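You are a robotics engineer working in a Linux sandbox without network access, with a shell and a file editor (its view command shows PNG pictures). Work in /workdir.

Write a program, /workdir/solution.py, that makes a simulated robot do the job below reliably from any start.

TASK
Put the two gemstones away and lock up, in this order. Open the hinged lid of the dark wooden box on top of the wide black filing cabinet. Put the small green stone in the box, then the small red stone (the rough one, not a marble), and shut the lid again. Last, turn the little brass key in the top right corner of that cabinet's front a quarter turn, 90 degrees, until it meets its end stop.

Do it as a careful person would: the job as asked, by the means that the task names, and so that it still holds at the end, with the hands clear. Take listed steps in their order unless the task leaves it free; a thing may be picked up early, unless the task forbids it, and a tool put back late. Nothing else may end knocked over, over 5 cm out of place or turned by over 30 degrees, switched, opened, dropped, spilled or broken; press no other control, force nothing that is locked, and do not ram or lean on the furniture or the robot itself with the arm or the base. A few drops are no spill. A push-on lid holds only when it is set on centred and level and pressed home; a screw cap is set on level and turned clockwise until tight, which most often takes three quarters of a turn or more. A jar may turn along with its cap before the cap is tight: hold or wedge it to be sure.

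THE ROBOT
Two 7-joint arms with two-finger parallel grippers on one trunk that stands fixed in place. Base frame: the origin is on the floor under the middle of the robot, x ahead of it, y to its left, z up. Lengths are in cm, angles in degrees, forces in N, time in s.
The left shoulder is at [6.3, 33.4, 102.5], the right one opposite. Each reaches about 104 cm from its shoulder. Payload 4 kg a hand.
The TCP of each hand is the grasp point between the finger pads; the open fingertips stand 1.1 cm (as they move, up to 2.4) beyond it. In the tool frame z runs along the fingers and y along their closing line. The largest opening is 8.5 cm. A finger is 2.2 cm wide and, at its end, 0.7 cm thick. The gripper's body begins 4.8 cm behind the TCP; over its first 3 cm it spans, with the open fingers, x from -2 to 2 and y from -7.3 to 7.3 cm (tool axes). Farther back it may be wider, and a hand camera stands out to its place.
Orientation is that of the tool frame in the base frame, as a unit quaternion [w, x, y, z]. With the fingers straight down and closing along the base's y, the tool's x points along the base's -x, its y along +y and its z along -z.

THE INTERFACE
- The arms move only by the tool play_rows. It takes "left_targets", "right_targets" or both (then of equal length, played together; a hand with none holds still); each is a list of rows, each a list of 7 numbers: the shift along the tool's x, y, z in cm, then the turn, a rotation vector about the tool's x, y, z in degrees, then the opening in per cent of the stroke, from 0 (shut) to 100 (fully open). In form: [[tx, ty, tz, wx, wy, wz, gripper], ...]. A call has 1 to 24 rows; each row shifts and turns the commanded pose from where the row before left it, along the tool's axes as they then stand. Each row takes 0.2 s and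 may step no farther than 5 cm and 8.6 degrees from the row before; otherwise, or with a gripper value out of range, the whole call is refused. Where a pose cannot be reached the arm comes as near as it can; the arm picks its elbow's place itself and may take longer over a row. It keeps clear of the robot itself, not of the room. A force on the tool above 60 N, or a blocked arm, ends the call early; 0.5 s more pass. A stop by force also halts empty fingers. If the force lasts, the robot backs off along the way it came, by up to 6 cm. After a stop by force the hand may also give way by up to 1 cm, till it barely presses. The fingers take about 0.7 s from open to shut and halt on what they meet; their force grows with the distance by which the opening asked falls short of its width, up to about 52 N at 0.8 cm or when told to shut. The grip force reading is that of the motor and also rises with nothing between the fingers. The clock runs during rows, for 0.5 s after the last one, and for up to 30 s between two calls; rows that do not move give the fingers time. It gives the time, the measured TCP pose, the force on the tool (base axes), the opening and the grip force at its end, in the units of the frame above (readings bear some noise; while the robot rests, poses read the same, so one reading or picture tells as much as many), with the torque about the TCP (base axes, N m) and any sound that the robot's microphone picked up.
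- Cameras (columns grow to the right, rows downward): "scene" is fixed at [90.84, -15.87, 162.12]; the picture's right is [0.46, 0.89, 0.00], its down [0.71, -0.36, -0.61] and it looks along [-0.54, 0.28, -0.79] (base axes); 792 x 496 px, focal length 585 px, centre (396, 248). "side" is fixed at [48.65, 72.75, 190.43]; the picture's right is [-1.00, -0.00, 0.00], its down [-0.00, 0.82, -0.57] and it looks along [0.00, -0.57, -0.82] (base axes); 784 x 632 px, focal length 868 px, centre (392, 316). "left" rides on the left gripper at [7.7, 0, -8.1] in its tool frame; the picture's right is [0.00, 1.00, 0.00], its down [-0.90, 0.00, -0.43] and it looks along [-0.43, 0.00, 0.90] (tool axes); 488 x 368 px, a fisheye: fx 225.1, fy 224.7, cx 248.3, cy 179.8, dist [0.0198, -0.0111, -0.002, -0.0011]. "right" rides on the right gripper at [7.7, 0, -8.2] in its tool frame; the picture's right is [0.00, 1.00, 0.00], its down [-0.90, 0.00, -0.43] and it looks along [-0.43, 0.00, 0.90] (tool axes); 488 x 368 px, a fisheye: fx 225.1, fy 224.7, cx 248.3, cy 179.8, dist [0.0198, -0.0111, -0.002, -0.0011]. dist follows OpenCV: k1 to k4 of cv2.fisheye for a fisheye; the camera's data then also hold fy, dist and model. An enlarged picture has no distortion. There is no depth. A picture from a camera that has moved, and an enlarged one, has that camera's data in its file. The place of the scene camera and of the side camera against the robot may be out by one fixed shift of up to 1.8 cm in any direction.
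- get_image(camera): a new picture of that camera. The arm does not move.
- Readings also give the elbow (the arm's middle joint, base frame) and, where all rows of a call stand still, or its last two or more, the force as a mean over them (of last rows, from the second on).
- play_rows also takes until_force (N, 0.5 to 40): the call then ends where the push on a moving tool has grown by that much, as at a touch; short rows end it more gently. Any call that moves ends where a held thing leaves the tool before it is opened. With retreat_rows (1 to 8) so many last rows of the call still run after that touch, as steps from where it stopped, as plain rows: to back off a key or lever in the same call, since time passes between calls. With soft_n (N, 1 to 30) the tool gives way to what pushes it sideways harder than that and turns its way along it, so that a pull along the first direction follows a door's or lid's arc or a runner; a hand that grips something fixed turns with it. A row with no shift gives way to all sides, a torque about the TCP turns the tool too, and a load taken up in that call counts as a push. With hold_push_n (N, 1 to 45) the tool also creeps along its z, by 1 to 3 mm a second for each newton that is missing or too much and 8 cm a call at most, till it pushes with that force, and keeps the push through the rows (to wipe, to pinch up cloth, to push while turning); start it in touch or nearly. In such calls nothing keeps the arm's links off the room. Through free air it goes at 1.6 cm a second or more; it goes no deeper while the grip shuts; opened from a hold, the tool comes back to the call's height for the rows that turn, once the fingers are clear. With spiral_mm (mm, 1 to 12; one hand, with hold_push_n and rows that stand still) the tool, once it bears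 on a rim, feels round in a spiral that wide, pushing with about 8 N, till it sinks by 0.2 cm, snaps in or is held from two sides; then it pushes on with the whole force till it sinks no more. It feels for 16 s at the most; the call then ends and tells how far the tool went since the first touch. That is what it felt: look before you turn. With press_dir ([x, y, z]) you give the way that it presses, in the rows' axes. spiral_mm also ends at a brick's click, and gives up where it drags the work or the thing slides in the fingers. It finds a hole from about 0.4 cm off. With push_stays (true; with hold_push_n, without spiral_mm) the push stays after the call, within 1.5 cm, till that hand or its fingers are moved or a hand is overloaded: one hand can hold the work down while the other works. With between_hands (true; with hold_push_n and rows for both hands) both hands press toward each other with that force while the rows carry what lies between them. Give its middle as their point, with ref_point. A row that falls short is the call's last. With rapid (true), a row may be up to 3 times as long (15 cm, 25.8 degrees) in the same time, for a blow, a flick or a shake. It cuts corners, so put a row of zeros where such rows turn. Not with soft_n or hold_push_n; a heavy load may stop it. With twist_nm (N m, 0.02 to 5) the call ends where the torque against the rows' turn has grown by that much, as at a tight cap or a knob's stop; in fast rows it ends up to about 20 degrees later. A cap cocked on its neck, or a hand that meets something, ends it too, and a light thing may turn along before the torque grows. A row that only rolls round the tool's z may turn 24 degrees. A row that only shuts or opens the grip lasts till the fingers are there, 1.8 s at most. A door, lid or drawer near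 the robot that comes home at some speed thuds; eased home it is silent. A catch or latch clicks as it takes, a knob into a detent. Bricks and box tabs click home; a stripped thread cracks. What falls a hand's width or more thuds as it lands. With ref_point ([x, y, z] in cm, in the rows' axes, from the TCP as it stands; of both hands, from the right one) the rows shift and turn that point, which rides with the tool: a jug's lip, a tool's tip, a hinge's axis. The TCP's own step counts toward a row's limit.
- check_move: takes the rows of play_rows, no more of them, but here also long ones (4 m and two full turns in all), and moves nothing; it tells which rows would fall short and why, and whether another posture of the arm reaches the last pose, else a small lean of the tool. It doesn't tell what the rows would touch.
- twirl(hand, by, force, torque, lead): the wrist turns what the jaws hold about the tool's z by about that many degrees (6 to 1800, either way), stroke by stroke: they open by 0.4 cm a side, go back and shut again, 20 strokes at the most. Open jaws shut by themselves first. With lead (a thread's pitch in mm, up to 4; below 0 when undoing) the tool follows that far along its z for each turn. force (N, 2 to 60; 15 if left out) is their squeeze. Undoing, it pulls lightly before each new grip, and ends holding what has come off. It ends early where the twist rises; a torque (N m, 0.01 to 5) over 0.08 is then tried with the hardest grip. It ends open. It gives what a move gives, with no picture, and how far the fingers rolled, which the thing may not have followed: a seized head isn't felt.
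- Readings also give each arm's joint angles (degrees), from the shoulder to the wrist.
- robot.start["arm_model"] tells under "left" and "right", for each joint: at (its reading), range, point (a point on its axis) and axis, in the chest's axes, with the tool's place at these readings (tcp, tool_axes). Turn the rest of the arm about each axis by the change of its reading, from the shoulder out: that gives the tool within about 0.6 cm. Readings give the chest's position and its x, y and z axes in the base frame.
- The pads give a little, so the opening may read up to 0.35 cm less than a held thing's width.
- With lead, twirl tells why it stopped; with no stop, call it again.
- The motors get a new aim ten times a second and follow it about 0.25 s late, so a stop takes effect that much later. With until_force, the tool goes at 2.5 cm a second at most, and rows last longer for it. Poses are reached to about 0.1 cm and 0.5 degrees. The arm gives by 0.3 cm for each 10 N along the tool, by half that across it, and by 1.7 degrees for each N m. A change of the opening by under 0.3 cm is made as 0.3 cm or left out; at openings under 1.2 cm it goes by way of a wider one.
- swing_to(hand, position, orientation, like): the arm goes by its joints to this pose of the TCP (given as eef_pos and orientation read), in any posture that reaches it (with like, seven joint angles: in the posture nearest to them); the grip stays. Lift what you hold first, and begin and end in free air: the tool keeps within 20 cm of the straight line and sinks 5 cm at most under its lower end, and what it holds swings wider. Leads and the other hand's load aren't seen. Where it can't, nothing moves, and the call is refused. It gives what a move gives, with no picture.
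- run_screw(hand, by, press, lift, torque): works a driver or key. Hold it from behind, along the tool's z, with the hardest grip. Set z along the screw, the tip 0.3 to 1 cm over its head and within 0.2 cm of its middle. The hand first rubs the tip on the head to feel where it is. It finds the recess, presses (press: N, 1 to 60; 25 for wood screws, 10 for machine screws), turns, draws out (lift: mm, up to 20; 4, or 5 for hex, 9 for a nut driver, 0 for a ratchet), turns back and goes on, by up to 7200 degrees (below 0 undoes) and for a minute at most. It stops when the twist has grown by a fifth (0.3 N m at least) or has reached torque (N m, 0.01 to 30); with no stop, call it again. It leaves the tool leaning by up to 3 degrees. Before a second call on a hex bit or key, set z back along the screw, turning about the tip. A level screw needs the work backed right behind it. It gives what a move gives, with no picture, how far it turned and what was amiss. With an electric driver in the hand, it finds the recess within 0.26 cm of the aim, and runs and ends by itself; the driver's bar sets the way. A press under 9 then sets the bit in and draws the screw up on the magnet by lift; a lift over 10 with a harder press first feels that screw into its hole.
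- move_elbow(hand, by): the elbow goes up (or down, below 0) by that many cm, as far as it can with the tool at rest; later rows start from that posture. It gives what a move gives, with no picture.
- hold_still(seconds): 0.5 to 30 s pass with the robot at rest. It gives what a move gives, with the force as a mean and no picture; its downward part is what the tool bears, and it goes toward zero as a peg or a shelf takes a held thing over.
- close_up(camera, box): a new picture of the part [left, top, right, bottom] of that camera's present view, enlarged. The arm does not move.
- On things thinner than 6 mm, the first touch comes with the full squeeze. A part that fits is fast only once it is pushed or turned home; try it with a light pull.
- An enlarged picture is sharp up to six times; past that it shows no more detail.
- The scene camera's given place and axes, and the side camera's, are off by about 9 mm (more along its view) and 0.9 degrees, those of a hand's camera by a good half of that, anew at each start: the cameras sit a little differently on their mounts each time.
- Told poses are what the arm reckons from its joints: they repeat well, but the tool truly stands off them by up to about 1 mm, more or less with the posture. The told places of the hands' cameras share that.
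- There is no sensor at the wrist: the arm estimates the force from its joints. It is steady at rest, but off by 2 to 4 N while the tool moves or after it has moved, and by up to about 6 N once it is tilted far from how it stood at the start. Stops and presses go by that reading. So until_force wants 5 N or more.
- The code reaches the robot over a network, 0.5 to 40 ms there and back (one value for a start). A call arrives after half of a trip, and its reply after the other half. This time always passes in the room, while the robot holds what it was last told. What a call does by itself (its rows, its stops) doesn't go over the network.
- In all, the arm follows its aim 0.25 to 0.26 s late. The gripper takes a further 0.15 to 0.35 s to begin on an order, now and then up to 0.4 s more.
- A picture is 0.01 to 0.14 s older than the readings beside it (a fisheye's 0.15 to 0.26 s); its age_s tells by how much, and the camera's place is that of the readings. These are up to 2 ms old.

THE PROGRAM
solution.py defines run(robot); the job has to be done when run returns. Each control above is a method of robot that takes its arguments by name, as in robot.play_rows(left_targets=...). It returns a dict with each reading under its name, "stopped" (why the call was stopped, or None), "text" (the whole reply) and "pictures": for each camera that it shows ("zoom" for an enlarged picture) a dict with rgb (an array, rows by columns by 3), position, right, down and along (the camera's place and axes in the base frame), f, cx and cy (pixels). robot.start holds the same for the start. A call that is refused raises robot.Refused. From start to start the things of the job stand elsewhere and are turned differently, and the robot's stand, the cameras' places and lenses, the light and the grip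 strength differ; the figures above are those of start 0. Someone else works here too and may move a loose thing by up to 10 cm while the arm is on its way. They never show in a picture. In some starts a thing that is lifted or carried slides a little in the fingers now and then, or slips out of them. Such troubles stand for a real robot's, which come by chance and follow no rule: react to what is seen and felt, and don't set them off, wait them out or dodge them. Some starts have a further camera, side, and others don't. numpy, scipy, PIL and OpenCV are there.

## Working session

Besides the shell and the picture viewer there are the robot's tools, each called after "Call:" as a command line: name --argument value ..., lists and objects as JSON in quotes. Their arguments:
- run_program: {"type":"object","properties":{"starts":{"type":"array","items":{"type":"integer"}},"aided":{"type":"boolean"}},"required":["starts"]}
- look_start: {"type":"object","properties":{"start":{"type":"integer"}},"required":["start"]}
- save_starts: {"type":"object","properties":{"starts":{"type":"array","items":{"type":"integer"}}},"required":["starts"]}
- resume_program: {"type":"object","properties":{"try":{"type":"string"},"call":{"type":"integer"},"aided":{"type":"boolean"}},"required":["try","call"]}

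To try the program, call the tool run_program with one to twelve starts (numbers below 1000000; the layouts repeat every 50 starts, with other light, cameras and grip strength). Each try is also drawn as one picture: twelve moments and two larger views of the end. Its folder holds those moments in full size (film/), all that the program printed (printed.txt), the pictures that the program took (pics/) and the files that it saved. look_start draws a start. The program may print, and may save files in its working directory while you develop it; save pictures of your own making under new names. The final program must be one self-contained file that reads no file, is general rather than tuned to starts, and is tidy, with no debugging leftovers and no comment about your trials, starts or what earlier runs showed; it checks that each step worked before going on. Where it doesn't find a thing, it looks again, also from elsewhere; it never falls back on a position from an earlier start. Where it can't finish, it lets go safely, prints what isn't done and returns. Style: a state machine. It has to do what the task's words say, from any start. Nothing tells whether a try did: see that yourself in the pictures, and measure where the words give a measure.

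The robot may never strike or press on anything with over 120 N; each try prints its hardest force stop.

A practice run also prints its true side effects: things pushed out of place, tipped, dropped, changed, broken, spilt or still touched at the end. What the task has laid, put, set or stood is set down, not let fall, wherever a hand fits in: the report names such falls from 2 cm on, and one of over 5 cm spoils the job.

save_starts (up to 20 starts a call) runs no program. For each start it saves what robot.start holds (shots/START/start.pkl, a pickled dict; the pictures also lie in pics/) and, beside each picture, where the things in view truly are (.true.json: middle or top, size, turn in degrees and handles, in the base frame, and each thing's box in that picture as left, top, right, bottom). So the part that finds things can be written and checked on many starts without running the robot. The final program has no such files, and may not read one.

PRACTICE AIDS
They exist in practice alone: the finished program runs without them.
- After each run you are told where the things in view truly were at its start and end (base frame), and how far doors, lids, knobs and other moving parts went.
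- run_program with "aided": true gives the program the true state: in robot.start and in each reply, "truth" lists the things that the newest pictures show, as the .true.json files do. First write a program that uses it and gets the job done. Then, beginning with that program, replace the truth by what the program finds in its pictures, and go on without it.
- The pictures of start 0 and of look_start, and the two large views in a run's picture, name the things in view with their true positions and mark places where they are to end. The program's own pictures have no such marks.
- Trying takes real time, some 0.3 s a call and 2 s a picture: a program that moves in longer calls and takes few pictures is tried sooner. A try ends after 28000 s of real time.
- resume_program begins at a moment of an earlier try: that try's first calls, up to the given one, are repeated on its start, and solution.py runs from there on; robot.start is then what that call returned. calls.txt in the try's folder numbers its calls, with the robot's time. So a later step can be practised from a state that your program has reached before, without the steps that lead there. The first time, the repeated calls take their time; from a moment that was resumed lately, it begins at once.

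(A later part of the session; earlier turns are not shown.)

View /workdir/runs/037_start1038/film.png

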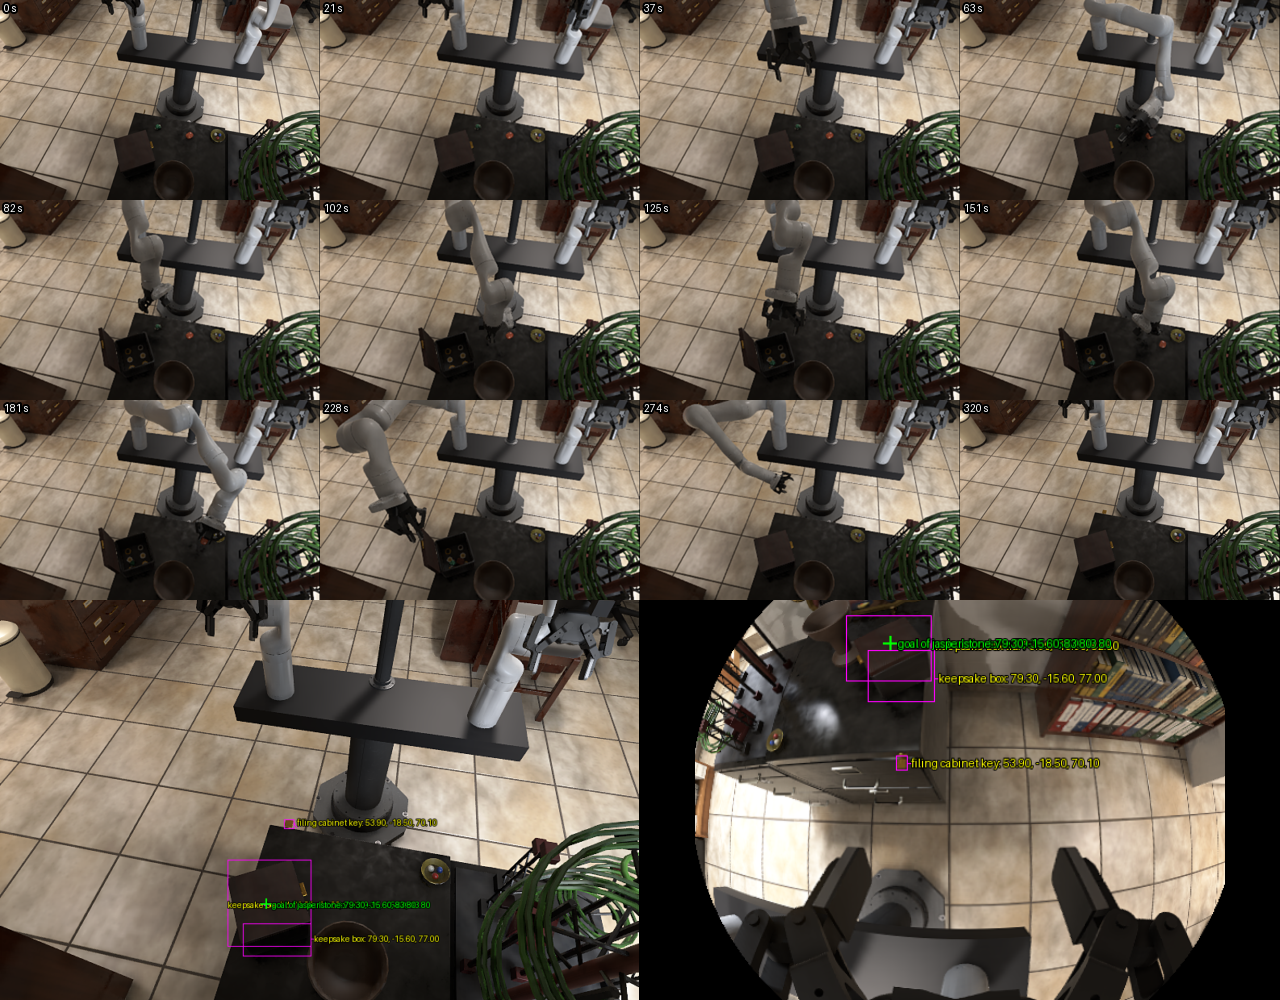

